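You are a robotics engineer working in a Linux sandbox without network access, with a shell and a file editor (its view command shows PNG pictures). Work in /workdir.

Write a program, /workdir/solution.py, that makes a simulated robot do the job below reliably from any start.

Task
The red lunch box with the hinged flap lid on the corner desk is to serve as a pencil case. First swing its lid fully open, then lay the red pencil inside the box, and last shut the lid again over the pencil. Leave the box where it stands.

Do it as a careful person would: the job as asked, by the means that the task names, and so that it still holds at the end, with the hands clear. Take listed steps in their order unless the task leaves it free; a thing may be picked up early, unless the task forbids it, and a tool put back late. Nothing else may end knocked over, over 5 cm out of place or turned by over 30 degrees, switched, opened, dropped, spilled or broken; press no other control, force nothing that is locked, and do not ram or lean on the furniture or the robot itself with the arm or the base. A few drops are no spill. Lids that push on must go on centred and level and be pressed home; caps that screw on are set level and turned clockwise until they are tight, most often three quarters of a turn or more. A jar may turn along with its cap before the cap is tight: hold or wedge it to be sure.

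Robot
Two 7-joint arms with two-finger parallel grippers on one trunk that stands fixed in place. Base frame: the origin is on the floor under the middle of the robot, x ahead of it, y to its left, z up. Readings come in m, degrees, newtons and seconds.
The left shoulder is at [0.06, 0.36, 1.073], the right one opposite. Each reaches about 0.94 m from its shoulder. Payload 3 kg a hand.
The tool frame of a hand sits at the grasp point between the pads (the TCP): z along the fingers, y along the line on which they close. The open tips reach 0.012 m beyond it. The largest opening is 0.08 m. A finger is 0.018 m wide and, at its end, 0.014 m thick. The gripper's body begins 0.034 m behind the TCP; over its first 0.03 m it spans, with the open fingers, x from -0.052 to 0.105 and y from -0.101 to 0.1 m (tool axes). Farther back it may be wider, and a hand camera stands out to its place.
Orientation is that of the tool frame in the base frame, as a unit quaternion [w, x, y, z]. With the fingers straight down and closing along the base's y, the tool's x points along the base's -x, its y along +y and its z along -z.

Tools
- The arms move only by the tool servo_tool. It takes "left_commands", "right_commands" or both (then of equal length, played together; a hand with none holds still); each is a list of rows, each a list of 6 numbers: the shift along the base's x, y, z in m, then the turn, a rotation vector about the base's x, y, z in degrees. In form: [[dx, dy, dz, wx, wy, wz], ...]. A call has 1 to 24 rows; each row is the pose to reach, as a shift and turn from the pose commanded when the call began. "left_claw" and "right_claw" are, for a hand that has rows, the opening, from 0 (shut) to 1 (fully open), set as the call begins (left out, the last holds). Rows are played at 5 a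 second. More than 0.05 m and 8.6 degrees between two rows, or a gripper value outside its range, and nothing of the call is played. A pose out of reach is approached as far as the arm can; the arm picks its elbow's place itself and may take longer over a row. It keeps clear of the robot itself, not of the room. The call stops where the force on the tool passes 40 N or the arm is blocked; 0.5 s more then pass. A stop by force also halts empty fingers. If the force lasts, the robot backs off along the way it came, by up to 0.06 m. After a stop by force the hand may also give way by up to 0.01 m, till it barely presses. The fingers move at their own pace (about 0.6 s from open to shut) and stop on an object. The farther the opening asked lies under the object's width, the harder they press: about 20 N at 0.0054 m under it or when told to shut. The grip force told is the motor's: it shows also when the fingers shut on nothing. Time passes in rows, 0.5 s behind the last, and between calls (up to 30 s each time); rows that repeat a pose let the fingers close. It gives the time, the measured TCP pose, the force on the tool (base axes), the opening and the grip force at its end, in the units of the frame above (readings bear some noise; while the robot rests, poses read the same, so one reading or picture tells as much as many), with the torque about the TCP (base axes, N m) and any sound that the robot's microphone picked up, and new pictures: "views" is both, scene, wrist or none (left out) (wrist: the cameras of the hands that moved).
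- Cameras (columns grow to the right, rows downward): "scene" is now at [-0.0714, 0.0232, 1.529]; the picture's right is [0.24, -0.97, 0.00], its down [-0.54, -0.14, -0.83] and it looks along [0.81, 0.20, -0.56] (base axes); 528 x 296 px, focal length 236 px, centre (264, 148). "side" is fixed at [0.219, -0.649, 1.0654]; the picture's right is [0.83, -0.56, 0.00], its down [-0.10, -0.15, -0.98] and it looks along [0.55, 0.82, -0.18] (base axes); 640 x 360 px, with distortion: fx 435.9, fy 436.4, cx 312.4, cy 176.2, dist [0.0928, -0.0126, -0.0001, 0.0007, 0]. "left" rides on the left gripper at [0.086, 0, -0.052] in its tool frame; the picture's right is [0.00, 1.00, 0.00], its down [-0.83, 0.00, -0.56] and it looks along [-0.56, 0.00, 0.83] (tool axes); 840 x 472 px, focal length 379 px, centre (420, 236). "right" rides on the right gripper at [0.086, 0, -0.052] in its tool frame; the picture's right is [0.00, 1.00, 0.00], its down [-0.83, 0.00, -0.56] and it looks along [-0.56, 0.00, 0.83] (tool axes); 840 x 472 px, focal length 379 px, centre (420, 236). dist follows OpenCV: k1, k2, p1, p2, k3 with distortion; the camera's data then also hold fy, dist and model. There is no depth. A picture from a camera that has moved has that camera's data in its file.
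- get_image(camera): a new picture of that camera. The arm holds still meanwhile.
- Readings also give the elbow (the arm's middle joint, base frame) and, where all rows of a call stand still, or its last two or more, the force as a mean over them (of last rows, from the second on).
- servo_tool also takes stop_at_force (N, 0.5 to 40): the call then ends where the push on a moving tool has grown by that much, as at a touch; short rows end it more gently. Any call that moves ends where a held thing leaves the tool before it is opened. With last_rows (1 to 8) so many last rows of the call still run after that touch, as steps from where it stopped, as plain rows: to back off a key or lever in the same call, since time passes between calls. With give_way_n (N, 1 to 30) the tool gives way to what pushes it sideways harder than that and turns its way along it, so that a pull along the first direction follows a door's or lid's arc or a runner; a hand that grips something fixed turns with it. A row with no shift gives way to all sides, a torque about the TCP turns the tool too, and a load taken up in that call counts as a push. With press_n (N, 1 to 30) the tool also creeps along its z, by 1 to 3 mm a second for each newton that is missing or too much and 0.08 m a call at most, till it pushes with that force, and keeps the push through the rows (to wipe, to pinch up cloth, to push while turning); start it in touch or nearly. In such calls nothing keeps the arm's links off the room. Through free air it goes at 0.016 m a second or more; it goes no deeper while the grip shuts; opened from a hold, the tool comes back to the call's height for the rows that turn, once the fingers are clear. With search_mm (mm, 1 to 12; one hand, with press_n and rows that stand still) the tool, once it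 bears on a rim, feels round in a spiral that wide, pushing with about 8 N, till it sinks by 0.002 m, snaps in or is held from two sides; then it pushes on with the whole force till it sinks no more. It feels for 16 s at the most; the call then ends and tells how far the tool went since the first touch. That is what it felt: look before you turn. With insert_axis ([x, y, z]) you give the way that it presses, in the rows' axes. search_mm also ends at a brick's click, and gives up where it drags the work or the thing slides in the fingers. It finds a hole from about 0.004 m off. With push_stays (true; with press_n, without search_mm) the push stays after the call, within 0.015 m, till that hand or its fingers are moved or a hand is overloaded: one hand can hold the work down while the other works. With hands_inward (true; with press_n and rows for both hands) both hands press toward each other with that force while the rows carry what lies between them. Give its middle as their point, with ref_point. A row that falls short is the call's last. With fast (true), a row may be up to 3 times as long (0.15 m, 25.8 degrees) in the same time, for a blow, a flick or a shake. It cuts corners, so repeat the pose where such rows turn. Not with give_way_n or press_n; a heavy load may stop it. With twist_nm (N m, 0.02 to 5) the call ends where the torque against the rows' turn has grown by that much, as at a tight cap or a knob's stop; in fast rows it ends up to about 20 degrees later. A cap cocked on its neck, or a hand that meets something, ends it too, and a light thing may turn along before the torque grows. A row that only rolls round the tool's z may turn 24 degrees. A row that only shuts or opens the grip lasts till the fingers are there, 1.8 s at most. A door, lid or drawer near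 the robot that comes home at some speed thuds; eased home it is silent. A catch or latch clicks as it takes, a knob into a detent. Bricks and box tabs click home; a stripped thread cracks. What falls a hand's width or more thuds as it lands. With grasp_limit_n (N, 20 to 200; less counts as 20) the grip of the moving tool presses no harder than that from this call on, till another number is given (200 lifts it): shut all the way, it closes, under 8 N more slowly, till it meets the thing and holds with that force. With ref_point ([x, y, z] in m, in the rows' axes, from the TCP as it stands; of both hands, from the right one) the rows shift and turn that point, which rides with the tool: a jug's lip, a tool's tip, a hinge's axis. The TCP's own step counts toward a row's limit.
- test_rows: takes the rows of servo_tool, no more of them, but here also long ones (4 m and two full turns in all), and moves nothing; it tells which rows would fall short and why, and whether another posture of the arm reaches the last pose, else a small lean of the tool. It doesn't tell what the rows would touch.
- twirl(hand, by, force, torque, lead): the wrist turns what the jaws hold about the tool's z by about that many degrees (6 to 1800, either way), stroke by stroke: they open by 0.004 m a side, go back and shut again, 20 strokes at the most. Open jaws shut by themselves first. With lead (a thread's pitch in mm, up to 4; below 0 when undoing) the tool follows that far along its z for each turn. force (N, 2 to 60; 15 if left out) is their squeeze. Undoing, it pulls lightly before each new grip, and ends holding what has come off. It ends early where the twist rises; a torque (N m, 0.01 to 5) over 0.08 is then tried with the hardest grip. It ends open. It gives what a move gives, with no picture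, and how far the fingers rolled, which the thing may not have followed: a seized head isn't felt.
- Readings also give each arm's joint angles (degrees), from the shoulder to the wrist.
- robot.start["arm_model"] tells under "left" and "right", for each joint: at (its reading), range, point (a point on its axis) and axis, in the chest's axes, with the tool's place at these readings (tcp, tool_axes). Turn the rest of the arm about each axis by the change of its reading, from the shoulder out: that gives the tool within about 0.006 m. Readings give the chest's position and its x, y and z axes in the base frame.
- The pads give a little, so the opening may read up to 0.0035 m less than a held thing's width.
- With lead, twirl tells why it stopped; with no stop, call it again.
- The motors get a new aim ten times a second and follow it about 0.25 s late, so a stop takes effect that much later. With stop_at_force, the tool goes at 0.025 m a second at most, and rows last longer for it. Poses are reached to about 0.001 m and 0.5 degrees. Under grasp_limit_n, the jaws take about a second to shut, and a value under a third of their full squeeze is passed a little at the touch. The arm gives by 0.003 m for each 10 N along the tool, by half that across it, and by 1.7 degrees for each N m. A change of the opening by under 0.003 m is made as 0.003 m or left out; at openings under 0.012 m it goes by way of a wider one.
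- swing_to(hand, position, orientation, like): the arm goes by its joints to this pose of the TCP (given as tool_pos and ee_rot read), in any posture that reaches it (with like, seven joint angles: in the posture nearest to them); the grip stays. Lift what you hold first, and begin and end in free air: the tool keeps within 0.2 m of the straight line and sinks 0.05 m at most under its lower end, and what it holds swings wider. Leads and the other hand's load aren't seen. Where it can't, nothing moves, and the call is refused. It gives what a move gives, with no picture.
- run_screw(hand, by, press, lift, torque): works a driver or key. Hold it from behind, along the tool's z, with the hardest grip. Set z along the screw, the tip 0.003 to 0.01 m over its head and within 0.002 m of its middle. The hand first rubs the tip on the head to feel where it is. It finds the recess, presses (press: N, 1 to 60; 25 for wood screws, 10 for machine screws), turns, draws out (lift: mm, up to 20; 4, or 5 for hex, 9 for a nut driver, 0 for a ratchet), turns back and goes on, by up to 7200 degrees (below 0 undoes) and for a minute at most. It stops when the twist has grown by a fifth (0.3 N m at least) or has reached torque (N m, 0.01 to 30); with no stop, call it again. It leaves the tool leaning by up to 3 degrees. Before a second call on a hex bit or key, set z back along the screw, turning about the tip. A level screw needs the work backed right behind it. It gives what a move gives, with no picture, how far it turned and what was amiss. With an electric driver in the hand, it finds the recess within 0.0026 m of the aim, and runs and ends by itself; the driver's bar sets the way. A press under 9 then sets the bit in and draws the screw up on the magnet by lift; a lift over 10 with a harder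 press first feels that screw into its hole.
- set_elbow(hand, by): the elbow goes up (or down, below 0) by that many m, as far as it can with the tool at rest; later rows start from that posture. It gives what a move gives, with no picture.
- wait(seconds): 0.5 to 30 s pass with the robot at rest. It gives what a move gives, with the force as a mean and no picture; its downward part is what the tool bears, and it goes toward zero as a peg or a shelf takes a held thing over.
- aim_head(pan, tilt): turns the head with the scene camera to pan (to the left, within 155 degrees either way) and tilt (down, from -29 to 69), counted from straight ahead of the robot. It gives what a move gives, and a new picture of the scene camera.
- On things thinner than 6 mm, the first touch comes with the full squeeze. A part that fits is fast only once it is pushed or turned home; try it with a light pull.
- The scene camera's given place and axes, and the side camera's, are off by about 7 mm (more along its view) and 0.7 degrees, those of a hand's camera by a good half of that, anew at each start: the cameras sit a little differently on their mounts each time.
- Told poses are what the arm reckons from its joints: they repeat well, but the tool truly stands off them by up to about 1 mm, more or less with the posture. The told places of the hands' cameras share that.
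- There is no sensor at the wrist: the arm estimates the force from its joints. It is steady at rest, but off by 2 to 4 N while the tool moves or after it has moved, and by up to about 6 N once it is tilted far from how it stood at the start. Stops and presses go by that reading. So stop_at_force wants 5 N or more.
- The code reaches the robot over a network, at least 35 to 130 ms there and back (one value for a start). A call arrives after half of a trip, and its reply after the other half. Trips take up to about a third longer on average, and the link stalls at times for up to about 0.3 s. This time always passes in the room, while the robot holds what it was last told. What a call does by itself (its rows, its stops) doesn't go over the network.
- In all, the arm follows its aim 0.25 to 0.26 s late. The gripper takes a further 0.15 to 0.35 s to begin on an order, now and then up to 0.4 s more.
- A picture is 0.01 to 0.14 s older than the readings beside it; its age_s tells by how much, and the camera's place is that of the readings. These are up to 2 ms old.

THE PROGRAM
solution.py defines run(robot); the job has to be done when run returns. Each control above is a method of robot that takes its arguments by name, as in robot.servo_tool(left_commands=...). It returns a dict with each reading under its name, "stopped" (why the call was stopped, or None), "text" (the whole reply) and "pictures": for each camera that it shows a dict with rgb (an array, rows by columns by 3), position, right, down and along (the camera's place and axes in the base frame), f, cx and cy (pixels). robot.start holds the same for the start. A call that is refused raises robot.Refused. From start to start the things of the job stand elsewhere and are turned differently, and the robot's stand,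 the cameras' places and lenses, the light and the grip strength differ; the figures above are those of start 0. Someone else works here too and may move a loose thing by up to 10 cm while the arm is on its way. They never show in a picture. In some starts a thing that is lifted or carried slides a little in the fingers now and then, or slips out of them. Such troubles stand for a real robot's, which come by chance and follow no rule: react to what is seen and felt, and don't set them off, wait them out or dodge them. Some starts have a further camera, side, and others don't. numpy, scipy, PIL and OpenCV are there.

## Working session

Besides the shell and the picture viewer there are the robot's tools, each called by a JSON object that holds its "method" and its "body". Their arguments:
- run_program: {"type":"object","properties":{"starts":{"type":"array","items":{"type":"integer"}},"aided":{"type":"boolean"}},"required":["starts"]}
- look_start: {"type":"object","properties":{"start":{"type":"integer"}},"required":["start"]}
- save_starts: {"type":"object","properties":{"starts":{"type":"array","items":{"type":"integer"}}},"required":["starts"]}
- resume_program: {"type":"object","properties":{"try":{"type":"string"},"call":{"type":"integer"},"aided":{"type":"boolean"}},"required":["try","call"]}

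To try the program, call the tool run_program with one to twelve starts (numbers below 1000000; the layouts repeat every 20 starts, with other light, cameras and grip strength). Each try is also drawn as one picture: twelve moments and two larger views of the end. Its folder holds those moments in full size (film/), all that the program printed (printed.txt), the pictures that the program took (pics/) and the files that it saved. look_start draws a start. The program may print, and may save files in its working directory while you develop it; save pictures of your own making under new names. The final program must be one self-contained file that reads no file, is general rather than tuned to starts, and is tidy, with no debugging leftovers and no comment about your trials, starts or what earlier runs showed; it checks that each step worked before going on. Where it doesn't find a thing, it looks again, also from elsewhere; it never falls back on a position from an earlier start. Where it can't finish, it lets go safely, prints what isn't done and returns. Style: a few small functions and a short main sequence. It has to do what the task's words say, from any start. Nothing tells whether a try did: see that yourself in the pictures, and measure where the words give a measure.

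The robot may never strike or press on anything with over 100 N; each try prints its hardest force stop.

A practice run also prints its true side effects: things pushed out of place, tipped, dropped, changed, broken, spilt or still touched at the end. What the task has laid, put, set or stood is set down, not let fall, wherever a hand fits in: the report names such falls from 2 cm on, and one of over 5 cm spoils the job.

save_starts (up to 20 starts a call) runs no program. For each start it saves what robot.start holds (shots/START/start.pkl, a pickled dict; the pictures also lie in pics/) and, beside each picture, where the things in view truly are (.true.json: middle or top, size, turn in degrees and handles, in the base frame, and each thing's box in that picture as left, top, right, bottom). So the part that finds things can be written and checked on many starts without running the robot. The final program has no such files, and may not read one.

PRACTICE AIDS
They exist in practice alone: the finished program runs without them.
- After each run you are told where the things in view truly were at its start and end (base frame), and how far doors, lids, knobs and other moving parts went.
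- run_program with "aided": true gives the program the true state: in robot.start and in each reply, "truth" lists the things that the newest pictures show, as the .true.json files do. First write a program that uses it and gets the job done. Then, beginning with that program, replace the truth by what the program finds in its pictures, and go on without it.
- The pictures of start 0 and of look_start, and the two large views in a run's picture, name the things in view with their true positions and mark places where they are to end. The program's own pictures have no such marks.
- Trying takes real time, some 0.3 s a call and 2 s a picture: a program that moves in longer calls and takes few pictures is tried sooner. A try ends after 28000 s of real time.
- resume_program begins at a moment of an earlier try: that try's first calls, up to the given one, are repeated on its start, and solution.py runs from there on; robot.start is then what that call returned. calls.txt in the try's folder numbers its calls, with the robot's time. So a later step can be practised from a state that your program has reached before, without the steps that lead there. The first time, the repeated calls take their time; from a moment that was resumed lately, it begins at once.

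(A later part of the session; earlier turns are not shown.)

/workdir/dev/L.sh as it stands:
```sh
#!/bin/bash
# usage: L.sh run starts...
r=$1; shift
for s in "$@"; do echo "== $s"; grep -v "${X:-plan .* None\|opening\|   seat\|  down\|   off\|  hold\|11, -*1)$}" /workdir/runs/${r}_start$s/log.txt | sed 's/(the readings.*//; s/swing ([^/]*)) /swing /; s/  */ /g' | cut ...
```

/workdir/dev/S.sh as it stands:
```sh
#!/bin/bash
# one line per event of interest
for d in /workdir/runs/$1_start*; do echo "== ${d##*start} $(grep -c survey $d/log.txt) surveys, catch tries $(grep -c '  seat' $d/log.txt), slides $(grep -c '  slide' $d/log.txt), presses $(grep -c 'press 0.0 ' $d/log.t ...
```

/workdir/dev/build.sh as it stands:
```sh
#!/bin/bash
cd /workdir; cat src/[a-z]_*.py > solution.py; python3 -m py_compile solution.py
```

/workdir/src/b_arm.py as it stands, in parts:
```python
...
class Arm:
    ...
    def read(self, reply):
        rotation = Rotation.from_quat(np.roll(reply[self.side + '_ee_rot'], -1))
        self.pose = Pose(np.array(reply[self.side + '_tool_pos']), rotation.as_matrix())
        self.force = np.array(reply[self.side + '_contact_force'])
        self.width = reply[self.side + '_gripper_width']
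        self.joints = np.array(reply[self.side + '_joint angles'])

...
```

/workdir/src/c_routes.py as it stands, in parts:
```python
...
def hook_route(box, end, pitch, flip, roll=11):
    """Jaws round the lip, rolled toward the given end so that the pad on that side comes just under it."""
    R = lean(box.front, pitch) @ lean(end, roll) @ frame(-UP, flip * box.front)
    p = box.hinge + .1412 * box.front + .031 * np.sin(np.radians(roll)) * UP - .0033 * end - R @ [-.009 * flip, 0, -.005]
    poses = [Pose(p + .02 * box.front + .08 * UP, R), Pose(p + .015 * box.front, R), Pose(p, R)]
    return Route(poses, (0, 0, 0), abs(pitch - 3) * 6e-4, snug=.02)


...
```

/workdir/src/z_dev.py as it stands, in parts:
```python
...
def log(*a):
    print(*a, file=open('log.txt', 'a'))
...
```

{"method": "run_program", "body": {"starts": [144,164,100,101,102,106,108,109,113,114,116,117], "aided": true}}

```text
start 144: the program ran to its end; ended at 379 s after 213 calls; force stops 0; side effects: none; picture: runs/084_start144/film.png
truly, at the start (base frame, m): lunch box lid middle [0.786, -0.193, 0.797], turned to -0.0 degrees (shut 0.0, open 105.0); pencil middle [0.761, 0.075, 0.734], turned 92.0 degrees; circuit sketch middle [0.707, 0.064, 0.73], its own corners [[0.599, 0.082, 0.73], [0.681, -0.042, 0.73], [0.814, 0.046, 0.73], [0.733, 0.17, 0.731]], 100% lying open
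truly, at the end (base frame, m): lunch box lid middle [0.786, -0.193, 0.797], turned to -0.0 degrees (shut 0.0, open 105.0); pencil middle [0.757, -0.197, 0.738], turned -77.0 degrees; lunch box top [0.789, -0.192, 0.734], turned -77.0 degrees
truly, parts that move: lunch box lid turns from 0 (shut) to 105 (open) degrees: -0 at the start, -0 to 105 on the way, -0 at the end; silver first monitor turns from 0 (shut) to 25 (open) degrees: 0 at the start, 0 to 0 on the way, 0 at the end; office chair seat turns from 0 (shut) to 360 (open) degrees: -0 at the start, -0 to -0 on the way, -0 at the end

start 164: the program ran to its end; ended at 370 s after 208 calls; force stops 0; side effects: none; picture: runs/084_start164/film.png
truly, at the start (base frame, m): lunch box lid middle [0.786, -0.193, 0.797], turned to -0.0 degrees (shut 0.0, open 105.0); pencil middle [0.761, 0.075, 0.734], turned 92.0 degrees; circuit sketch middle [0.707, 0.064, 0.73], its own corners [[0.599, 0.082, 0.73], [0.681, -0.042, 0.73], [0.814, 0.046, 0.73], [0.733, 0.17, 0.731]], 100% lying open; memory card box middle [0.819, 0.231, 0.741], turned 20.0 degrees; mug cover middle [0.965, 0.079, 0.834], turned 0.0 degrees; coaster middle [0.819, 0.231, 0.732], turned 0.0 degrees; silver first monitor middle [1.075, 0.289, 1.245], turned to 0.0 degrees (shut 0.0, open 25.0); mug middle [0.947, 0.082, 0.773], turned 170.0 degrees
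truly, at the end (base frame, m): lunch box lid middle [0.787, -0.194, 0.797], turned to -0.0 degrees (shut 0.0, open 105.0); pencil middle [0.762, -0.207, 0.738], turned -77.0 degrees; lunch box top [0.789, -0.193, 0.734], turned -77.0 degrees
truly, parts that move: lunch box lid turns from 0 (shut) to 105 (open) degrees: -0 at the start, -0 to 105 on the way, -0 at the end; silver first monitor turns from 0 (shut) to 25 (open) degrees: 0 at the start, 0 to 0 on the way, 0 at the end; office chair seat turns from 0 (shut) to 360 (open) degrees: -0 at the start, -0 to -0 on the way, -0 at the end

start 100: the program ran to its end; ended at 375 s after 203 calls; force stops 0; side effects: none; picture: runs/084_start100/film.png
truly, at the start (base frame, m): lunch box lid middle [0.753, -0.151, 0.797], turned to -0.0 degrees (shut 0.0, open 105.0); pencil middle [0.686, 0.051, 0.734], turned -30.0 degrees; circuit sketch middle [0.657, 0.114, 0.73], its own corners [[0.549, 0.132, 0.73], [0.631, 0.008, 0.73], [0.764, 0.096, 0.73], [0.683, 0.22, 0.73]], 100% lying open; fleece wrap middle [0.82, -0.511, 0.79], its own corners [[1.117, -0.591, 0.765], [0.635, -0.237, 0.658], [0.739, -0.497, 0.42], [1.018, -0.633, 0.594]], 17% lying open; memory card box middle [0.769, 0.281, 0.741], turned 20.0 degrees; coaster middle [0.769, 0.281, 0.732], turned 0.0 degrees; mug cover middle [0.915, 0.129, 0.834], turned 0.0 degrees; lunch box middle [0.753, -0.148, 0.752], turned 3.0 degrees
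truly, at the end (base frame, m): lunch box lid middle [0.75, -0.143, 0.797], turned to -0.0 degrees (shut 0.0, open 105.0); pencil middle [0.754, -0.172, 0.738], turned 2.0 degrees; circuit sketch middle [0.657, 0.114, 0.73], its own corners [[0.55, 0.132, 0.73], [0.631, 0.009, 0.73], [0.765, 0.096, 0.73], [0.684, 0.22, 0.73]], 100% lying open
truly, parts that move: lunch box lid turns from 0 (shut) to 105 (open) degrees: -0 at the start, -0 to 105 on the way, -0 at the end; office chair seat turns from 0 (shut) to 360 (open) degrees: -0 at the start, -0 to 0.6 on the way, 0.6 at the end; silver first monitor turns from 0 (shut) to 25 (open) degrees: 1.1 at the start, 1.1 to 1.1 on the way, 1.1 at the end
Once more: the right hand was stopped on its way.

start 101: the program ran to its end; ended at 453 s after 280 calls; force stops 1, the hardest at 40 N; side effects: none; picture: runs/084_start101/film.png
truly, at the start (base frame, m): lunch box lid middle [0.865, -0.106, 0.797], turned to -0.0 degrees (shut 0.0, open 105.0); pencil middle [0.752, 0.128, 0.734], turned -142.0 degrees; circuit sketch middle [0.757, 0.114, 0.73], its own corners [[0.649, 0.132, 0.731], [0.731, 0.008, 0.73], [0.864, 0.096, 0.73], [0.783, 0.22, 0.731]], 100% lying open
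truly, at the end (base frame, m): lunch box lid middle [0.866, -0.104, 0.797], turned to -0.0 degrees (shut 0.0, open 105.0); pencil middle [0.862, -0.136, 0.738], turned 175.0 degrees; lunch box top [0.866, -0.102, 0.734], turned -5.0 degrees
truly, parts that move: lunch box lid turns from 0 (shut) to 105 (open) degrees: -0 at the start, -0 to 105 on the way, -0 at the end; office chair seat turns from 0 (shut) to 360 (open) degrees: -0 at the start, -0 to -0 on the way, -0 at the end; silver first monitor turns from 0 (shut) to 25 (open) degrees: 0 at the start, 0 to 0 on the way, 0 at the end

start 102: the program ran to its end; ended at 310 s after 175 calls; force stops 0; side effects: none; picture: runs/084_start102/film.png
truly, at the start (base frame, m): lunch box lid middle [0.753, -0.111, 0.797], turned to -0.0 degrees (shut 0.0, open 105.0); pencil middle [0.744, 0.097, 0.734], turned 57.0 degrees; circuit sketch middle [0.707, 0.114, 0.73], its own corners [[0.599, 0.132, 0.73], [0.681, 0.008, 0.73], [0.814, 0.096, 0.73], [0.733, 0.22, 0.73]], 100% lying open; memory card box middle [0.819, 0.281, 0.741], turned 20.0 degrees; coaster middle [0.819, 0.281, 0.732], turned 0.0 degrees; mug cover middle [0.965, 0.129, 0.834], turned 0.0 degrees
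truly, at the end (base frame, m): lunch box lid middle [0.754, -0.1, 0.797], turned to -0.0 degrees (shut 0.0, open 105.0); pencil middle [0.746, -0.109, 0.738], turned 133.0 degrees
truly, parts that move: lunch box lid turns from 0 (shut) to 105 (open) degrees: -0 at the start, -0 to 105 on the way, -0 at the end; office chair seat turns from 0 (shut) to 360 (open) degrees: -0 at the start, -0 to -0 on the way, -0 at the end; silver first monitor turns from 0 (shut) to 25 (open) degrees: 0 at the start, 0 to 0 on the way, 0 at the end

start 106: the program ran to its end; ended at 377 s after 203 calls; force stops 0; side effects: none; picture: runs/084_start106/film.png
truly, at the start (base frame, m): lunch box lid middle [0.635, -0.111, 0.797], turned to -0.0 degrees (shut 0.0, open 105.0); pencil middle [0.602, 0.185, 0.734], turned 76.0 degrees; fleece wrap middle [0.77, -0.511, 0.79], its own corners [[1.067, -0.591, 0.765], [0.585, -0.237, 0.658], [0.689, -0.497, 0.42], [0.968, -0.633, 0.594]], 17% lying open; lunch box middle [0.638, -0.112, 0.752], turned -104.0 degrees; timing sketch middle [0.662, -0.118, 0.73], its own corners [[0.641, -0.271, 0.73], [0.791, -0.202, 0.73], [0.682, 0.034, 0.73], [0.533, -0.035, 0.731]], 100% lying open; circuit sketch middle [0.607, 0.114, 0.73], its own corners [[0.499, 0.132, 0.73], [0.581, 0.008, 0.73], [0.714, 0.096, 0.73], [0.633, 0.22, 0.73]], 100% lying open
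truly, at the end (base frame, m): lunch box lid middle [0.639, -0.114, 0.797], turned to -0.0 degrees (shut 0.0, open 105.0); pencil middle [0.613, -0.103, 0.738], turned 75.0 degrees; circuit sketch middle [0.607, 0.114, 0.73], its own corners [[0.499, 0.132, 0.73], [0.581, 0.008, 0.73], [0.714, 0.096, 0.73], [0.633, 0.22, 0.73]], 100% lying open; lunch box middle [0.642, -0.114, 0.752], turned -105.0 degrees; timing sketch middle [0.652, -0.115, 0.73], its own corners [[0.624, -0.266, 0.73], [0.777, -0.204, 0.73], [0.679, 0.037, 0.73], [0.526, -0.026, 0.731]], 100% lying open
truly, parts that move: lunch box lid turns from 0 (shut) to 105 (open) degrees: -0 at the start, -0 to 105 on the way, -0 at the end; office chair seat turns from 0 (shut) to 360 (open) degrees: -0 at the start, -0 to -0 on the way, -0 at the end; silver first monitor turns from 0 (shut) to 25 (open) degrees: 0 at the start, 0 to 0 on the way, 0 at the end

start 108: the program ran to its end; ended at 329 s after 176 calls; force stops 0; side effects: none; picture: runs/084_start108/film.png
truly, at the start (base frame, m): lunch box lid middle [0.804, -0.136, 0.797], turned to -0.0 degrees (shut 0.0, open 105.0); pencil middle [0.783, 0.069, 0.734], turned 47.0 degrees; circuit sketch middle [0.757, 0.114, 0.73], its own corners [[0.649, 0.132, 0.73], [0.731, 0.008, 0.73], [0.864, 0.096, 0.73], [0.783, 0.22, 0.73]], 100% lying open; memory card box middle [0.869, 0.281, 0.741], turned 20.0 degrees; coaster middle [0.869, 0.281, 0.732], turned 0.0 degrees; mug cover middle [1.015, 0.129, 0.834], turned 0.0 degrees
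truly, at the end (base frame, m): lunch box lid middle [0.812, -0.138, 0.797], turned to -0.0 degrees (shut 0.0, open 105.0); pencil middle [0.787, -0.125, 0.738], turned 57.0 degrees; lunch box top [0.814, -0.14, 0.734], turned -122.0 degrees
truly, parts that move: lunch box lid turns from 0 (shut) to 105 (open) degrees: -0 at the start, -0 to 105 on the way, -0 at the end; office chair seat turns from 0 (shut) to 360 (open) degrees: -0 at the start, -0 to -0 on the way, -0 at the end; silver first monitor turns from 0 (shut) to 25 (open) degrees: 0 at the start, 0 to 0 on the way, 0 at the end

start 109: the program ran to its end; ended at 346 s after 201 calls; force stops 2, the hardest at 40 N; side effects: none; picture: runs/084_start109/film.png
truly, at the start (base frame, m): lunch box lid middle [0.697, -0.043, 0.797], turned to -0.0 degrees (shut 0.0, open 105.0); pencil middle [0.679, 0.222, 0.734], turned 59.0 degrees; circuit sketch middle [0.657, 0.214, 0.73], its own corners [[0.549, 0.232, 0.73], [0.631, 0.108, 0.73], [0.764, 0.196, 0.73], [0.683, 0.32, 0.731]], 100% lying open; fleece wrap middle [0.82, -0.411, 0.79], its own corners [[1.117, -0.491, 0.765], [0.635, -0.137, 0.658], [0.739, -0.397, 0.42], [1.018, -0.533, 0.594]], 17% lying open; memory card box middle [0.769, 0.381, 0.741], turned 20.0 degrees; coaster middle [0.769, 0.381, 0.732], turned 0.0 degrees; lunch box middle [0.699, -0.045, 0.752], turned -134.0 degrees; mug cover middle [0.915, 0.229, 0.834], turned 0.0 degrees
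truly, at the end (base frame, m): lunch box lid middle [0.7, -0.044, 0.797], turned to -0.0 degrees (shut 0.0, open 105.0); pencil middle [0.676, -0.025, 0.738], turned 47.0 degrees; circuit sketch middle [0.657, 0.214, 0.73], its own corners [[0.55, 0.232, 0.73], [0.631, 0.109, 0.73], [0.765, 0.196, 0.73], [0.683, 0.32, 0.73]], 100% lying open
truly, parts that move: lunch box lid turns from 0 (shut) to 105 (open) degrees: -0 at the start, -0 to 105 on the way, -0 at the end; office chair seat turns from 0 (shut) to 360 (open) degrees: -0 at the start, -0 to -0 on the way, -0 at the end; silver first monitor turns from 0 (shut) to 25 (open) degrees: 0 at the start, 0 to 0 on the way, 0 at the end

start 113: the program ran to its end; ended at 394 s after 225 calls; force stops 0; side effects: none; picture: runs/084_start113/film.png
truly, at the start (base frame, m): lunch box lid middle [0.771, -0.162, 0.797], turned to -0.0 degrees (shut 0.0, open 105.0); pencil middle [0.767, 0.085, 0.734], turned -50.0 degrees; circuit sketch middle [0.707, 0.064, 0.73], its own corners [[0.599, 0.082, 0.73], [0.681, -0.042, 0.73], [0.814, 0.046, 0.73], [0.733, 0.17, 0.731]], 100% lying open; memory card box middle [0.819, 0.231, 0.741], turned 20.0 degrees; coaster middle [0.819, 0.231, 0.732], turned 0.0 degrees
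truly, at the end (base frame, m): lunch box lid middle [0.771, -0.161, 0.797], turned to -0.0 degrees (shut 0.0, open 105.0); pencil middle [0.767, -0.172, 0.738], turned -41.0 degrees
truly, parts that move: lunch box lid turns from 0 (shut) to 105 (open) degrees: -0 at the start, -0 to 105 on the way, -0 at the end; office chair seat turns from 0 (shut) to 360 (open) degrees: -0 at the start, -0 to -0 on the way, -0 at the end; silver first monitor turns from 0 (shut) to 25 (open) degrees: 0 at the start, 0 to 0 on the way, 0 at the end

start 114: the program ran to its end; ended at 330 s after 188 calls; force stops 2, the hardest at 40 N; side effects: none; picture: runs/084_start114/film.png
truly, at the start (base frame, m): lunch box lid middle [0.716, -0.044, 0.797], turned to -0.0 degrees (shut 0.0, open 105.0); pencil middle [0.709, 0.283, 0.734], turned -49.0 degrees; circuit sketch middle [0.707, 0.214, 0.73], its own corners [[0.599, 0.232, 0.73], [0.681, 0.108, 0.73], [0.814, 0.196, 0.73], [0.733, 0.32, 0.73]], 100% lying open; lunch box middle [0.715, -0.046, 0.752], turned 150.0 degrees; timing sketch middle [0.762, -0.018, 0.73], its own corners [[0.741, -0.171, 0.73], [0.891, -0.102, 0.73], [0.782, 0.134, 0.73], [0.633, 0.066, 0.731]], 100% lying open; memory card box middle [0.819, 0.381, 0.741], turned 20.0 degrees
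truly, at the end (base frame, m): lunch box lid middle [0.711, -0.04, 0.797], turned to -0.0 degrees (shut 0.0, open 105.0); pencil middle [0.725, -0.008, 0.738], turned -28.0 degrees; lunch box top [0.71, -0.042, 0.734], turned 153.0 degrees
truly, parts that move: lunch box lid turns from 0 (shut) to 105 (open) degrees: -0 at the start, -0 to 105 on the way, -0 at the end; silver first monitor turns from 0 (shut) to 25 (open) degrees: 0 at the start, 0 to 0 on the way, 0 at the end

start 116: the program ran to its end; ended at 340 s after 195 calls; force stops 0; side effects: none; picture: runs/084_start116/film.png
truly, at the start (base frame, m): lunch box lid middle [0.716, 0.039, 0.797], turned to -0.0 degrees (shut 0.0, open 105.0); pencil middle [0.71, 0.287, 0.734], turned 149.0 degrees; fleece wrap middle [0.87, -0.361, 0.79], its own corners [[1.167, -0.441, 0.765], [0.685, -0.087, 0.658], [0.789, -0.347, 0.42], [1.068, -0.483, 0.594]], 17% lying open
truly, at the end (base frame, m): lunch box lid middle [0.717, 0.038, 0.797], turned to -0.0 degrees (shut 0.0, open 105.0); pencil middle [0.703, 0.058, 0.738], turned -154.0 degrees; lunch box top [0.718, 0.035, 0.734], turned -153.0 degrees
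truly, parts that move: lunch box lid turns from 0 (shut) to 105 (open) degrees: -0 at the start, -0 to 105 on the way, -0 at the end; silver first monitor turns from 0 (shut) to 25 (open) degrees: 0 at the start, 0 to 0 on the way, 0 at the end

start 117: the program ran to its end; ended at 646 s after 345 calls; force stops 1, the hardest at 40 N; side effects: none; picture: runs/084_start117/film.png
truly, at the start (base frame, m): lunch box lid middle [0.837, -0.017, 0.797], turned to -0.0 degrees (shut 0.0, open 105.0); pencil middle [0.678, 0.291, 0.734], turned 18.0 degrees; fleece wrap middle [0.87, -0.411, 0.79], its own corners [[1.167, -0.491, 0.765], [0.685, -0.137, 0.658], [0.789, -0.397, 0.42], [1.068, -0.533, 0.594]], 17% lying open; timing sketch middle [0.762, -0.018, 0.73], its own corners [[0.741, -0.171, 0.73], [0.891, -0.102, 0.73], [0.782, 0.134, 0.73], [0.633, 0.065, 0.731]], 100% lying open; circuit sketch middle [0.707, 0.214, 0.73], its own corners [[0.599, 0.232, 0.73], [0.681, 0.108, 0.73], [0.814, 0.196, 0.73], [0.733, 0.32, 0.73]], 100% lying open
truly, at the end (base frame, m): lunch box lid middle [0.836, -0.019, 0.797], turned to -0.0 degrees (shut 0.0, open 105.0); pencil middle [0.831, 0.011, 0.738], turned 1.0 degrees; lunch box top [0.836, -0.022, 0.734], turned -179.0 degrees
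truly, parts that move: lunch box lid turns from 0 (shut) to 105 (open) degrees: -0 at the start, -0 to 105 on the way, -0 at the end; office chair seat turns from 0 (shut) to 360 (open) degrees: -0 at the start, -0 to -0 on the way, -0 at the end; silver first monitor turns from 0 (shut) to 25 (open) degrees: 0 at the start, 0 to 0 on the way, 0 at the end
Once more: the lip is not between the fingers.
Once more: the lip is not between the fingers.
```

```bash
cd /workdir; dev/S.sh 084
```

```text
== 100 8 surveys, catch tries 1, slides 0, presses 1
 release [-0.7 -2. 1.5] [ 0.6 -1.1 1.1] 0.08| swing 47/13/-4,-1 44/24/-4,-2 44/36/-4,-1 44/46/-4,-1 41/58/-4,-1 41/69/-4,-2 38/84/-4,-2 38/96/-4,-2 35/105/-4,-2 |FAILED the right hand was stopped on its way
 release [-3.1 -0.3 0.9] [-3.1 -0.4 0.7] 0.08| swing 38/98/0,-1 38/86/0,-1 38/74/0,-1 41/59/0,-1 41/48/0,-1 44/37/0,-1 44/25/-1,-1 47/13/-2,-1 50/3/-3,-1 
== 101 10 surveys, catch tries 3, slides 1, presses 1
 release [ 1.5 -0.4 0.5] [1.5 0. 0.6] 0.0795| swing 47/12/-5,-0 44/23/-5,-0 44/34/-5,-0 41/46/-5,-0 41/57/-5,-0 37/69/-5,-0 34/83/-5,-0 31/96/-4,0 29/105/-9,14 
 release [ 1.4 -0.8 -0.6] [ 1.3 -0.2 -1.4] 0.0799| swing 32/97/-2,2 35/85/-2,1 38/73/-2,1 38/59/-2,2 41/48/-2,2 44/36/-2,1 44/25/-2,1 48/13/-3,-0 50/3/-4,-1 
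== 102 7 surveys, catch tries 1, slides 0, presses 1
 release [-0.1 -0.9 0.9] [-0.4 -1.2 0.3] 0.08| swing 47/13/-2,0 44/23/-6,2 44/34/-6,2 44/45/-6,2 41/56/-6,1 41/67/-6,1 38/82/-6,1 38/94/-6,1 35/105/-6,1 
 release [ 0.3 -2.4 1.8] [ 0.3 -3. 1.2] 0.08| swing 38/98/1,1 38/86/1,1 38/74/1,1 41/60/1,1 41/48/1,1 44/37/1,-0 44/25/0,0 47/13/-1,-2 50/3/-2,-2 
== 106 8 surveys, catch tries 1, slides 1, presses 1
 release [ 1.5 1.4 -1.5] [ 1.4 1.5 -1.5] 0.0799| swing 47/12/-3,0 44/21/-11,1 44/32/-11,1 44/43/-11,1 41/55/-11,1 41/65/-13,-0 38/79/-13,-0 38/91/-13,-0 35/102/-13,-0 
 release [ 1.3 1.2 -0.1] [ 1.4 1.4 -0.3] 0.0795| swing 36/97/2,0 38/86/1,1 38/74/2,-0 41/60/2,0 41/49/1,0 44/37/1,0 44/25/0,1 48/14/-1,1 51/3/-2,1 
== 108 7 surveys, catch tries 1, slides 0, presses 1
 release [-2. 1.1 -1. ] [-1.9 1.3 -0.9] 0.08| swing 47/12/-3,-0 44/22/-9,-4 44/33/-9,-5 41/44/-9,-5 41/55/-9,-5 37/67/-9,-4 37/82/-9,-4 33/93/-9,-5 30/105/1,-7 
 release [ 0.1 0.4 -0.1] [ 0.2 0.4 -0.2] 0.0798| swing 34/99/2,-1 34/87/4,-2 38/75/4,-2 38/61/4,-2 40/50/4,-2 44/37/3,-1 45/26/3,-1 48/14/0,1 51/3/0,1 
== 109 8 surveys, catch tries 1, slides 1, presses 1
 release [ 0.6 -0.6 0.8] [0.8 0.3 1. ] 0.08| swing 47/12/-4,0 44/21/-12,0 44/32/-12,0 44/43/-12,0 41/54/-12,0 41/65/-12,0 38/80/-12,0 38/92/-12,0 35/103/-12,1 
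 release [-0.1 0.5 0.9] [-0.1 0.7 1.3] 0.08| swing 40/97/-0,-0 40/86/-0,-0 40/74/1,-0 40/60/1,-0 43/47/-1,0 43/36/-1,0 43/25/-3,-0 47/13/-4,1 50/3/-5,2 
== 113 9 surveys, catch tries 1, slides 1, presses 1
 release [-1. 0.1 1.9] [-1.1 -0.2 2.1] 0.0796| swing 47/12/-2,-0 44/22/-10,3 44/33/-10,2 44/44/-10,3 44/55/-10,2 44/66/-10,3 41/80/-10,3 41/92/-10,3 41/105/-8,3 
 release [ 1.2 -0.3 2.1] [ 0.5 -0.2 0.6] 0.08| swing 40/97/0,-0 40/85/-0,0 40/74/-0,0 43/59/-0,-0 43/48/0,-0 43/36/0,-0 46/24/-3,-1 46/12/-6,-3 51/3/-6,-3 
== 114 7 surveys, catch tries 1, slides 0, presses 1
 release [-0.9 1.1 1.7] [-1.4 1. 2.6] 0.0797| swing 70/14/-1,-1 70/25/-1,0 70/36/-1,0 70/48/-1,-0 70/59/-2,0 70/70/-2,-0 70/81/-2,-0 70/93/-2,-0 70/105/-1,0 
 release [ 1. 1.4 -3.2] [ 1.5 1.6 -3.4] 0.08| swing 36/97/-0,-2 39/86/-0,-2 39/74/-0,-2 39/59/-0,-1 42/48/-0,-1 45/36/-0,-1 45/25/-1,-2 48/13/-1,-2 51/3/-2,-2 
== 116 8 surveys, catch tries 1, slides 1, presses 1
 release [ 0.9 -0.9 1.5] [-0.6 -0.2 0.6] 0.08| swing 47/12/-4,-0 44/22/-10,1 44/33/-10,1 41/44/-10,1 38/56/-10,1 38/67/-10,1 35/74/-10,1 32/93/-8,1 30/104/-8,0 
 release [-0.7 -0.5 2.5] [-0.7 -0.6 2.5] 0.08| swing 36/98/1,-1 36/86/2,-2 39/75/2,-1 39/60/2,-1 42/49/2,-1 45/37/2,-1 45/26/0,-1 48/14/-1,1 51/3/-2,1 
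== 117 14 surveys, catch tries 2, slides 4, presses 1
FAILED the lip is not between the fingers|FAILED the lip is not between the fingers
 release [0.9 1.1 2.4] [0.7 0.8 1.9] 0.08| swing 47/12/-5,-1 44/24/-5,-1 44/34/-5,-1 44/45/-5,-1 41/57/-5,-1 41/68/-5,-1 38/83/-5,-1 38/95/-5,-1 35/105/-5,-1 
 release [-1.1 0.6 2.9] [-1.2 0.6 2.8] 0.08| swing 36/96/-3,1 36/84/-2,-1 39/73/-2,-1 39/58/-3,-1 42/47/-3,-1 45/35/-4,-0 45/24/-4,1 48/12/-6,1 51/3/-6,1 
== 144 9 surveys, catch tries 1, slides 2, presses 1
 release [ 1.2 -0.1 -0.4] [ 0.9 0. -0.4] 0.0796| swing 47/12/-5,2 44/24/-5,1 44/35/-5,1 41/46/-5,1 38/58/-4,1 38/66/-4,1 35/77/-4,1 32/95/-4,2 29/105/7,2 
 release [3.1 1.1 1.3] [3.2 1. 1.2] 0.0799| swing 32/97/0,2 36/86/0,2 36/74/2,3 39/60/2,3 42/48/2,3 45/37/1,3 45/25/-0,3 48/14/-0,4 51/3/-0,4 
== 164 9 surveys, catch tries 1, slides 2, presses 1
 release [-3.9 -4. -0.5] [-3.5 -4. -1. ] 0.0798| swing 46/13/-3,1 43/23/-8,1 43/34/-7,0 43/44/-8,0 40/56/-7,1 36/68/-7,1 36/74/-7,0 33/95/-5,1 30/105/-6,1 
 release [-2. -3.9 2.1] [-1.3 -3.7 -0.3] 0.0802| swing 32/98/2,2 36/88/5,2 36/76/5,2 39/61/5,2 42/50/5,2 45/37/5,1 45/26/4,2 48/14/3,1 51/3/2,2 
```

```bash
cd /workdir; X='plan [a-z]* 0.0[23][0-9]* 0.*\|opening\|  down\|  hold\|   off' N=48 W=250 dev/L.sh 084 117 | cut -c1-250; grep -B8 -A8 FAILED runs/084_start100/log.txt | sed 's/  */ /g' | cut -c1-220; head -2 runs/084_start100/log.txt
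```

```text
== 117
corner [0.607 0.616 0.73 ] [0.60281185 0.59428992 0.73 ]
 survey [0.97 0.87] [836.1 -18.5 91.3 0.1] [1.6 1.4 0.1 0.1]
 here 0.007
 plan left 0.015 0.003
 check [-3. 12. 15.]
 plan right 0.01 0.0018
 seat [ 0.9 -0.5 0.9] [ 0.4 -0.5 0. ] 0.0578 ((-0.0, [0.839, -0.092, 0.778]), (-177.0, ''))
 3,2/1/1/-0.0 11,2/3/1/0.0 15,6/4/-0/0.0 13,5/6/2/0.0 19,7/8/2/0.0 25,10/9/3/0.0 27,14/11/2/0.0 29,14/12/3/0.0 28,18/14/4/0.0 30,19/15/6/0.0 31,22/17/7/0.0 28,18/18/9/0.0 31,22/20/10/0.0 0.0604 ((0.0, [0.846, -0.089, 0.776]), (-173.0, ''))
 !! stopped in row 6 (left hand): the held thing left the tool; the commanded pose is now the measured one []
 survey [0.99] [833.5 -24.7 100.9 -0. ] [ 1.8 0.7 0. -0. ]
 here -0.052
 room 0.012 [0.035 0. ]
 slide [804. -33. 91.] [0.8 1.4 5.8] 0.8197 ((-0.0, [0.813, -0.107, 0.775]), (-177.0, 0))
 survey [0.97] [807.7 -34.7 93.5 0. ] [ 1.5 0.9 -0. 0. ]
 here 0.01
 plan left 0.016 0.0006
 check [ 1. 12. 14.]
FAILED the lip is not between the fingers
 survey [0.97] [806.4 -40.9 100.8 -0. ] [ 1.6 1.2 0.1 -0. ]
 here -0.004
 room 0.012 [0.035 0. ]
 slide [804. -33. 91.] [ 3.6 -0.5 5.5] 0.8183 ((-0.0, [0.811, -0.107, 0.775]), (-178.0, 0))
 refused it found no way there; nothing moved
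 survey [0.96] [807.6 -35. 92.7 0.2] [1.1 0.5 0.4 0.2]
 here 0.01
 plan left 0.016 0.0006
 check [ 0. 13. 14.]
FAILED the lip is not between the fingers
 survey [0.95] [806.6 -41.2 100.6 0. ] [1.1 0.3 0.1 0. ]
 here -0.003
 room 0.012 [0.035 0. ]
 slide [804. -33. 91.] [ 2.6 -3.6 4.8] 0.8182 ((-0.0, [0.809, -0.106, 0.775]), (-178.0, 0))
 refused it found no way there; nothing moved
 survey [0.98] [805.2 -33.2 91.9 0.1] [1.8 0.7 0.3 0.1]
 here 0.013
 plan left 0.016 0.0006
 check [-1. 12. 14.]
 seat [ 1. -0.2 0.6] [-0.1 -1. -0.2] 0.0578 ((-0.0, [0.808, -0.107, 0.777]), (-177.0, 2))
 3,0/0/0/-0.0 9,2/4/1/0.0 14,7/5/-0/0.0 21,11/10/-0/0.1 22,15/13/1/0.1 26,16/16/3/0.1 25,14/3/11/5.3 0.0597 ((5.3, [0.811, -0.101, 0.775]), (-176.0, ''))
 survey [0.95] [801.1 -30.4 93.6 2.7] [1.8 0.7 0.3 0.1]
 here 0.01
 plan left 0.01 0.0153
 check [-3. 5. 8.]
 release [0.9 1.1 2.4] [0.7 0.8 1.9] 0.08
 swing 47/12/-5,-1 44/24/-5,-1 44/34/-5,-1 44/45/-5,-1 41/57/-5,-1 41/68/-5,-1 38/83/-5,-1 38/95/-5,-1 35/105/-5,-1 ((105.0, [0.807, -0.106, 0.774]), (-177.0, 0))
 survey [0.93 0.95 0.95] [801.5 -33.8 93.4 105.4] [1.4 1.1 0. 0.4]
 plan left 0.014 0.0035
 pencil [0.677 0.294 0.734] [1. 1. 0.] ([0.678, 0.291, 0.734], 18.0, 0)
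 plan left 0.03 0
 plan right 0.007 0.0038
 off [-0.5 0.1 0.4] [ 0.1 -0.1 -0.2]
 pencil [0.689 0.053 0.734] [-5. -4. 0.] ([0.686, 0.051, 0.734], -30.0, 0)
 ground -0.8 [-2.6 -1.1 2.8]
 clear 1.0 [-1.4 -0.4 -1.5]
 hold 0.007 [-0.8 -1.8 -1.2] ([0.685, 0.048, 0.734], -29.0, 0)
 !! stopped in row 14 (right hand): the held thing left the tool; the commanded pose is now the measured one []
FAILED the right hand was stopped on its way
 plan right 0.03 0.005
 plan right 0.03 0.0
 plan right 0.03 0.0
 survey [0.19 0.94 0.94] [ 749.4 -145.6 272.2 105. ] [ 0.7 -0.2 -0.6 0. ]
 plan right 0.03 0
 plan left 0.03 0.0
 plan left 0.03 0
 plan right 0.014 0.0038
  plan left 0.03 0.0126
corner [0.548 0.485 0.73 ] [0.55612444 0.49055116 0.73      ]
```

```bash
cd /workdir; grep -A22 FAILED runs/084_start100/log.txt | grep "pencil\|hold\|down" | sed 's/  */ /g' | cut -c1-120; python3 - <<'E'
import glob,re,numpy as np
R=[]
for f in sorted(glob.glob('runs/07[6-8]*/log.txt')+glob.glob('runs/08[04]*/log.txt')):
    L=open(f).read().split('\n'); err=None
    for i,l in enumerate(L):
        if 'survey' in l:
            v=re.findall(r'\[([^\]]*)\]',l); err=float(v[2].split()[0]) if len(v)>2 else None
        if l.startswith('    seat') or l.startswith('   seat'):
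            w=float(re.search(r'\] (0\.0\d+) \(',l).group(1))
            c=next(x for x in L[i+1:] if re.match(r'\s+-?\d+,-?\d+/',x))
            pull=max(int(t.split('/')[1]) for t in c.split() if t.count('/')==3)
            s=next(x for x in L[i+1:] if 'survey' in x); ok=float(re.findall(r'\[([^\]]*)\]',s)[1].split()[3])>1.3
            R.append((w*1e3,err,pull,ok,f.split('/')[1]))
R.sort()
print(len(R)); print(' | '.join(f'{w:.1f} {e:+.1f} {p}N {"ok" if ok else "X "+n[-3:]}' for w,e,p,ok,n in R))
E
```

```text
 pencil [0.681 0.078 0.734] [-5. -3. 0.] ([0.678, 0.077, 0.734], -26.0, 180)
 hold 0.007 [ 0.8 1.1 -0.8] ([0.677, 0.074, 0.734], -26.0, 180)
 hold 0.0063 [ 1.4 -0.4 -0.8] ([0.752, -0.172, 0.842], 2.0, 145)
 hold 0.0063 [-2. -0.9 -1.1] ([0.752, -0.172, 0.747], 2.0, 145)
 down 0.0063 [-1.8 -0.2 3.5] ([0.753, -0.173, 0.738], 2.0, 146) ((105.0, [0.745, -0.074, 0.775]), (3.0, 0))
49
57.6 +0.9 16N X t50 | 57.8 +1.6 20N X 117 | 57.8 +1.8 16N ok | 58.1 +0.7 19N X t40 | 58.3 +0.5 10N ok | 58.3 +0.6 16N ok | 58.5 +0.0 6N ok | 58.5 +0.6 5N X t31 | 58.5 +0.9 16N X t77 | 58.7 -0.1 8N ok | 58.7 +0.1 12N ok | 58.7 +0.2 10N ok | 58.7 +0.5 6N ok | 58.7 +0.6 11N ok | 58.7 +0.7 17N ok | 58.8 -0.3 12N ok | 58.8 +0.2 22N X t77 | 58.8 +0.3 15N ok | 58.8 +0.6 15N X t77 | 58.8 +1.4 5N ok | 58.9 -1.6 6N ok | 58.9 +0.4 7N ok | 59.1 -0.5 10N ok | 59.1 +1.0 13N X 101 | 59.2 +0.0 7N ok | 59.2 +0.5 9N ok | 59.3 +0.0 6N ok | 59.3 +0.6 8N ok | 59.4 -0.6 5N ok | 59.4 +0.1 2N X 101 | 59.4 +0.4 6N ok | 59.4 +0.5 2N ok | 59.4 +0.7 8N ok | 59.5 -0.0 11N ok | 59.5 +0.2 7N ok | 59.5 +0.3 5N ok | 59.5 +0.5 5N ok | 59.6 -1.0 16N ok | 59.7 +0.1 3N ok | 59.8 -0.2 7N ok | 59.8 +0.1 14N X t43 | 59.8 +0.4 10N ok | 59.8 +1.2 15N ok | 59.8 +2.5 16N ok | 59.9 -0.2 6N ok | 59.9 +1.2 18N ok | 60.0 -0.4 5N ok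 | 60.0 +0.3 4N ok | 60.8 +0.4 4N ok
```

```bash
cd /workdir; sed -i 's/p = box.hinge + .1412 \* box.front + .031/p = box.hinge + .1402 * box.front + .031/' src/c_routes.py; grep -c "1402" src/c_routes.py; bash dev/build.sh
```

```text
1
```

{"method": "run_program", "body": {"starts": [40,50,77,101,117,43,31,22], "aided": true}}

```text
start 40: the program ran to its end; ended at 532 s after 306 calls; force stops 1, the hardest at 40 N; side effects: none; picture: runs/085_start40/film.png
truly, at the start (base frame, m): lunch box lid middle [0.753, -0.151, 0.797], turned to -0.0 degrees (shut 0.0, open 105.0); pencil middle [0.686, 0.051, 0.734], turned -30.0 degrees; circuit sketch middle [0.657, 0.114, 0.73], its own corners [[0.549, 0.132, 0.73], [0.631, 0.008, 0.73], [0.764, 0.096, 0.73], [0.683, 0.22, 0.73]], 100% lying open; mug cover middle [0.915, 0.129, 0.834], turned 0.0 degrees; memory card box middle [0.769, 0.281, 0.741], turned 20.0 degrees; coaster middle [0.769, 0.281, 0.732], turned 0.0 degrees; mug middle [0.897, 0.132, 0.773], turned 170.0 degrees; timing sketch middle [0.712, -0.118, 0.73], its own corners [[0.691, -0.271, 0.73], [0.841, -0.202, 0.73], [0.732, 0.034, 0.73], [0.583, -0.034, 0.731]], 100% lying open; test wire middle [0.884, 0.134, 0.731]; lunch box middle [0.753, -0.148, 0.752], turned 3.0 degrees
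truly, at the end (base frame, m): lunch box lid middle [0.752, -0.149, 0.797], turned to -0.0 degrees (shut 0.0, open 105.0); pencil middle [0.757, -0.178, 0.738], turned 3.0 degrees; circuit sketch middle [0.657, 0.114, 0.73], its own corners [[0.55, 0.132, 0.73], [0.631, 0.009, 0.73], [0.765, 0.096, 0.73], [0.683, 0.22, 0.73]], 100% lying open
truly, parts that move: lunch box lid turns from 0 (shut) to 105 (open) degrees: -0 at the start, -0 to 105 on the way, -0 at the end; office chair seat turns from 0 (shut) to 360 (open) degrees: -0 at the start, -0 to -0 on the way, -0 at the end; silver first monitor turns from 0 (shut) to 25 (open) degrees: 0 at the start, 0 to 0 on the way, 0 at the end

start 50: the program ran to its end; ended at 443 s after 262 calls; force stops 0; side effects: none; picture: runs/085_start50/film.png
truly, at the start (base frame, m): lunch box lid middle [0.765, -0.197, 0.797], turned to -0.0 degrees (shut 0.0, open 105.0); pencil middle [0.764, 0.098, 0.734], turned -139.0 degrees; fleece wrap middle [0.87, -0.511, 0.79], its own corners [[1.167, -0.591, 0.765], [0.685, -0.237, 0.658], [0.789, -0.497, 0.42], [1.068, -0.633, 0.594]], 17% lying open; lunch box middle [0.763, -0.199, 0.752], turned 135.0 degrees
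truly, at the end (base frame, m): lunch box lid middle [0.765, -0.197, 0.797], turned to -0.0 degrees (shut 0.0, open 105.0); pencil middle [0.773, -0.186, 0.738], turned 104.0 degrees; lunch box top [0.763, -0.199, 0.734], turned 135.0 degrees
truly, parts that move: lunch box lid turns from 0 (shut) to 105 (open) degrees: -0 at the start, -0 to 105 on the way, -0 at the end; office chair seat turns from 0 (shut) to 360 (open) degrees: -0 at the start, -0 to -0 on the way, -0 at the end; silver first monitor turns from 0 (shut) to 25 (open) degrees: 0 at the start, 0 to 0 on the way, 0 at the end

start 77: the program ran to its end; ended at 408 s after 232 calls; force stops 1, the hardest at 40 N; side effects: none; picture: runs/085_start77/film.png
truly, at the start (base frame, m): lunch box lid middle [0.837, -0.017, 0.797], turned to -0.0 degrees (shut 0.0, open 105.0); pencil middle [0.678, 0.291, 0.734], turned 18.0 degrees; circuit sketch middle [0.707, 0.214, 0.73], its own corners [[0.599, 0.232, 0.73], [0.681, 0.108, 0.73], [0.814, 0.196, 0.73], [0.733, 0.32, 0.73]], 100% lying open
truly, at the end (base frame, m): lunch box lid middle [0.826, -0.019, 0.797], turned to -0.0 degrees (shut 0.0, open 105.0); pencil middle [0.826, 0.01, 0.738], turned -3.0 degrees; lunch box top [0.825, -0.022, 0.734], turned 178.0 degrees
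truly, parts that move: lunch box lid turns from 0 (shut) to 105 (open) degrees: -0 at the start, -0 to 105 on the way, -0 at the end; silver first monitor turns from 0 (shut) to 25 (open) degrees: 0 at the start, 0 to 0 on the way, 0 at the end; office chair seat turns from 0 (shut) to 360 (open) degrees: -0 at the start, -0 to -0 on the way, -0 at the end

start 101: the program ran to its end; ended at 468 s after 288 calls; force stops 0; side effects: none; picture: runs/085_start101/film.png
truly, at the start (base frame, m): lunch box lid middle [0.865, -0.106, 0.797], turned to -0.0 degrees (shut 0.0, open 105.0); pencil middle [0.752, 0.128, 0.734], turned -142.0 degrees; circuit sketch middle [0.757, 0.114, 0.73], its own corners [[0.649, 0.132, 0.731], [0.731, 0.008, 0.73], [0.864, 0.096, 0.73], [0.783, 0.22, 0.731]], 100% lying open
truly, at the end (base frame, m): lunch box lid middle [0.865, -0.105, 0.797], turned to -0.0 degrees (shut 0.0, open 105.0); pencil middle [0.869, -0.135, 0.738], turned -179.0 degrees; lunch box top [0.865, -0.102, 0.734], turned -6.0 degrees
truly, parts that move: lunch box lid turns from 0 (shut) to 105 (open) degrees: -0 at the start, -0 to 105 on the way, -0 at the end; office chair seat turns from 0 (shut) to 360 (open) degrees: -0 at the start, -0 to -0 on the way, -0 at the end; silver first monitor turns from 0 (shut) to 25 (open) degrees: 0 at the start, 0 to 0 on the way, 0 at the end

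start 117: the program ran to its end; ended at 329 s after 190 calls; force stops 0; side effects: none; picture: runs/085_start117/film.png
truly, at the start (base frame, m): lunch box lid middle [0.837, -0.017, 0.797], turned to -0.0 degrees (shut 0.0, open 105.0); pencil middle [0.678, 0.291, 0.734], turned 18.0 degrees; fleece wrap middle [0.87, -0.411, 0.79], its own corners [[1.167, -0.491, 0.765], [0.685, -0.137, 0.658], [0.789, -0.397, 0.42], [1.068, -0.533, 0.594]], 17% lying open; timing sketch middle [0.762, -0.018, 0.73], its own corners [[0.741, -0.171, 0.73], [0.891, -0.102, 0.73], [0.782, 0.134, 0.73], [0.633, 0.065, 0.731]], 100% lying open; circuit sketch middle [0.707, 0.214, 0.73], its own corners [[0.599, 0.232, 0.73], [0.681, 0.108, 0.73], [0.814, 0.196, 0.73], [0.733, 0.32, 0.73]], 100% lying open
truly, at the end (base frame, m): lunch box lid middle [0.834, -0.018, 0.797], turned to -0.0 degrees (shut 0.0, open 105.0); pencil middle [0.824, 0.01, 0.738], turned 5.0 degrees
truly, parts that move: lunch box lid turns from 0 (shut) to 105 (open) degrees: -0 at the start, -0 to 105 on the way, -0 at the end; office chair seat turns from 0 (shut) to 360 (open) degrees: -0 at the start, -0 to -0 on the way, -0 at the end; silver first monitor turns from 0 (shut) to 25 (open) degrees: 0 at the start, 0 to 0 on the way, 0 at the end

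start 43: the program ran to its end; ended at 408 s after 227 calls; force stops 2, the hardest at 41 N; side effects: none; picture: runs/085_start43/film.png
truly, at the start (base frame, m): lunch box lid middle [0.768, -0.049, 0.797], turned to -0.0 degrees (shut 0.0, open 105.0); pencil middle [0.788, 0.255, 0.734], turned -168.0 degrees; circuit sketch middle [0.707, 0.214, 0.73], its own corners [[0.599, 0.232, 0.73], [0.681, 0.108, 0.73], [0.814, 0.196, 0.73], [0.733, 0.32, 0.731]], 100% lying open; memory card box middle [0.819, 0.381, 0.741], turned 20.0 degrees; coaster middle [0.819, 0.381, 0.732], turned 0.0 degrees; mug cover middle [0.965, 0.229, 0.834], turned 0.0 degrees
truly, at the end (base frame, m): lunch box lid middle [0.766, -0.049, 0.797], turned to -0.0 degrees (shut 0.0, open 105.0); pencil middle [0.795, -0.033, 0.738], turned 120.0 degrees
truly, parts that move: lunch box lid turns from 0 (shut) to 105 (open) degrees: -0 at the start, -0 to 105 on the way, -0 at the end; silver first monitor turns from 0 (shut) to 25 (open) degrees: 0 at the start, 0 to 0 on the way, 0 at the end; office chair seat turns from 0 (shut) to 360 (open) degrees: -0 at the start, -0 to -0 on the way, -0 at the end

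start 31: the program ran to its end; ended at 418 s after 234 calls; force stops 1, the hardest at 40 N; side effects: none; picture: runs/085_start31/film.png
truly, at the start (base frame, m): lunch box lid middle [0.677, -0.123, 0.797], turned to -0.0 degrees (shut 0.0, open 105.0); pencil middle [0.76, 0.134, 0.734], turned 123.0 degrees; circuit sketch middle [0.657, 0.114, 0.73], its own corners [[0.549, 0.132, 0.73], [0.631, 0.008, 0.73], [0.764, 0.096, 0.73], [0.683, 0.22, 0.73]], 100% lying open; memory card box middle [0.769, 0.281, 0.741], turned 20.0 degrees; lunch box middle [0.677, -0.12, 0.752], turned 6.0 degrees; coaster middle [0.769, 0.281, 0.732], turned 0.0 degrees
truly, at the end (base frame, m): lunch box lid middle [0.677, -0.124, 0.797], turned to -0.0 degrees (shut 0.0, open 105.0); pencil middle [0.673, -0.139, 0.738], turned -176.0 degrees
truly, parts that move: lunch box lid turns from 0 (shut) to 105 (open) degrees: -0 at the start, -0 to 105 on the way, -0 at the end; office chair seat turns from 0 (shut) to 360 (open) degrees: -0 at the start, -0 to -0 on the way, -0 at the end; silver first monitor turns from 0 (shut) to 25 (open) degrees: 0 at the start, 0 to 0 on the way, 0 at the end

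start 22: the program ran to its end; ended at 339 s after 199 calls; force stops 0; side effects: none; picture: runs/085_start22/film.png
truly, at the start (base frame, m): lunch box lid middle [0.753, -0.111, 0.797], turned to -0.0 degrees (shut 0.0, open 105.0); pencil middle [0.744, 0.097, 0.734], turned 57.0 degrees; circuit sketch middle [0.707, 0.114, 0.73], its own corners [[0.599, 0.132, 0.73], [0.681, 0.008, 0.73], [0.814, 0.096, 0.73], [0.733, 0.22, 0.73]], 100% lying open
truly, at the end (base frame, m): lunch box lid middle [0.754, -0.109, 0.797], turned to -0.0 degrees (shut 0.0, open 105.0); pencil middle [0.746, -0.122, 0.738], turned -162.0 degrees
truly, parts that move: lunch box lid turns from 0 (shut) to 105 (open) degrees: -0 at the start, -0 to 105 on the way, -0 at the end; office chair seat turns from 0 (shut) to 360 (open) degrees: -0 at the start, -0 to -0 on the way, -0 at the end
```

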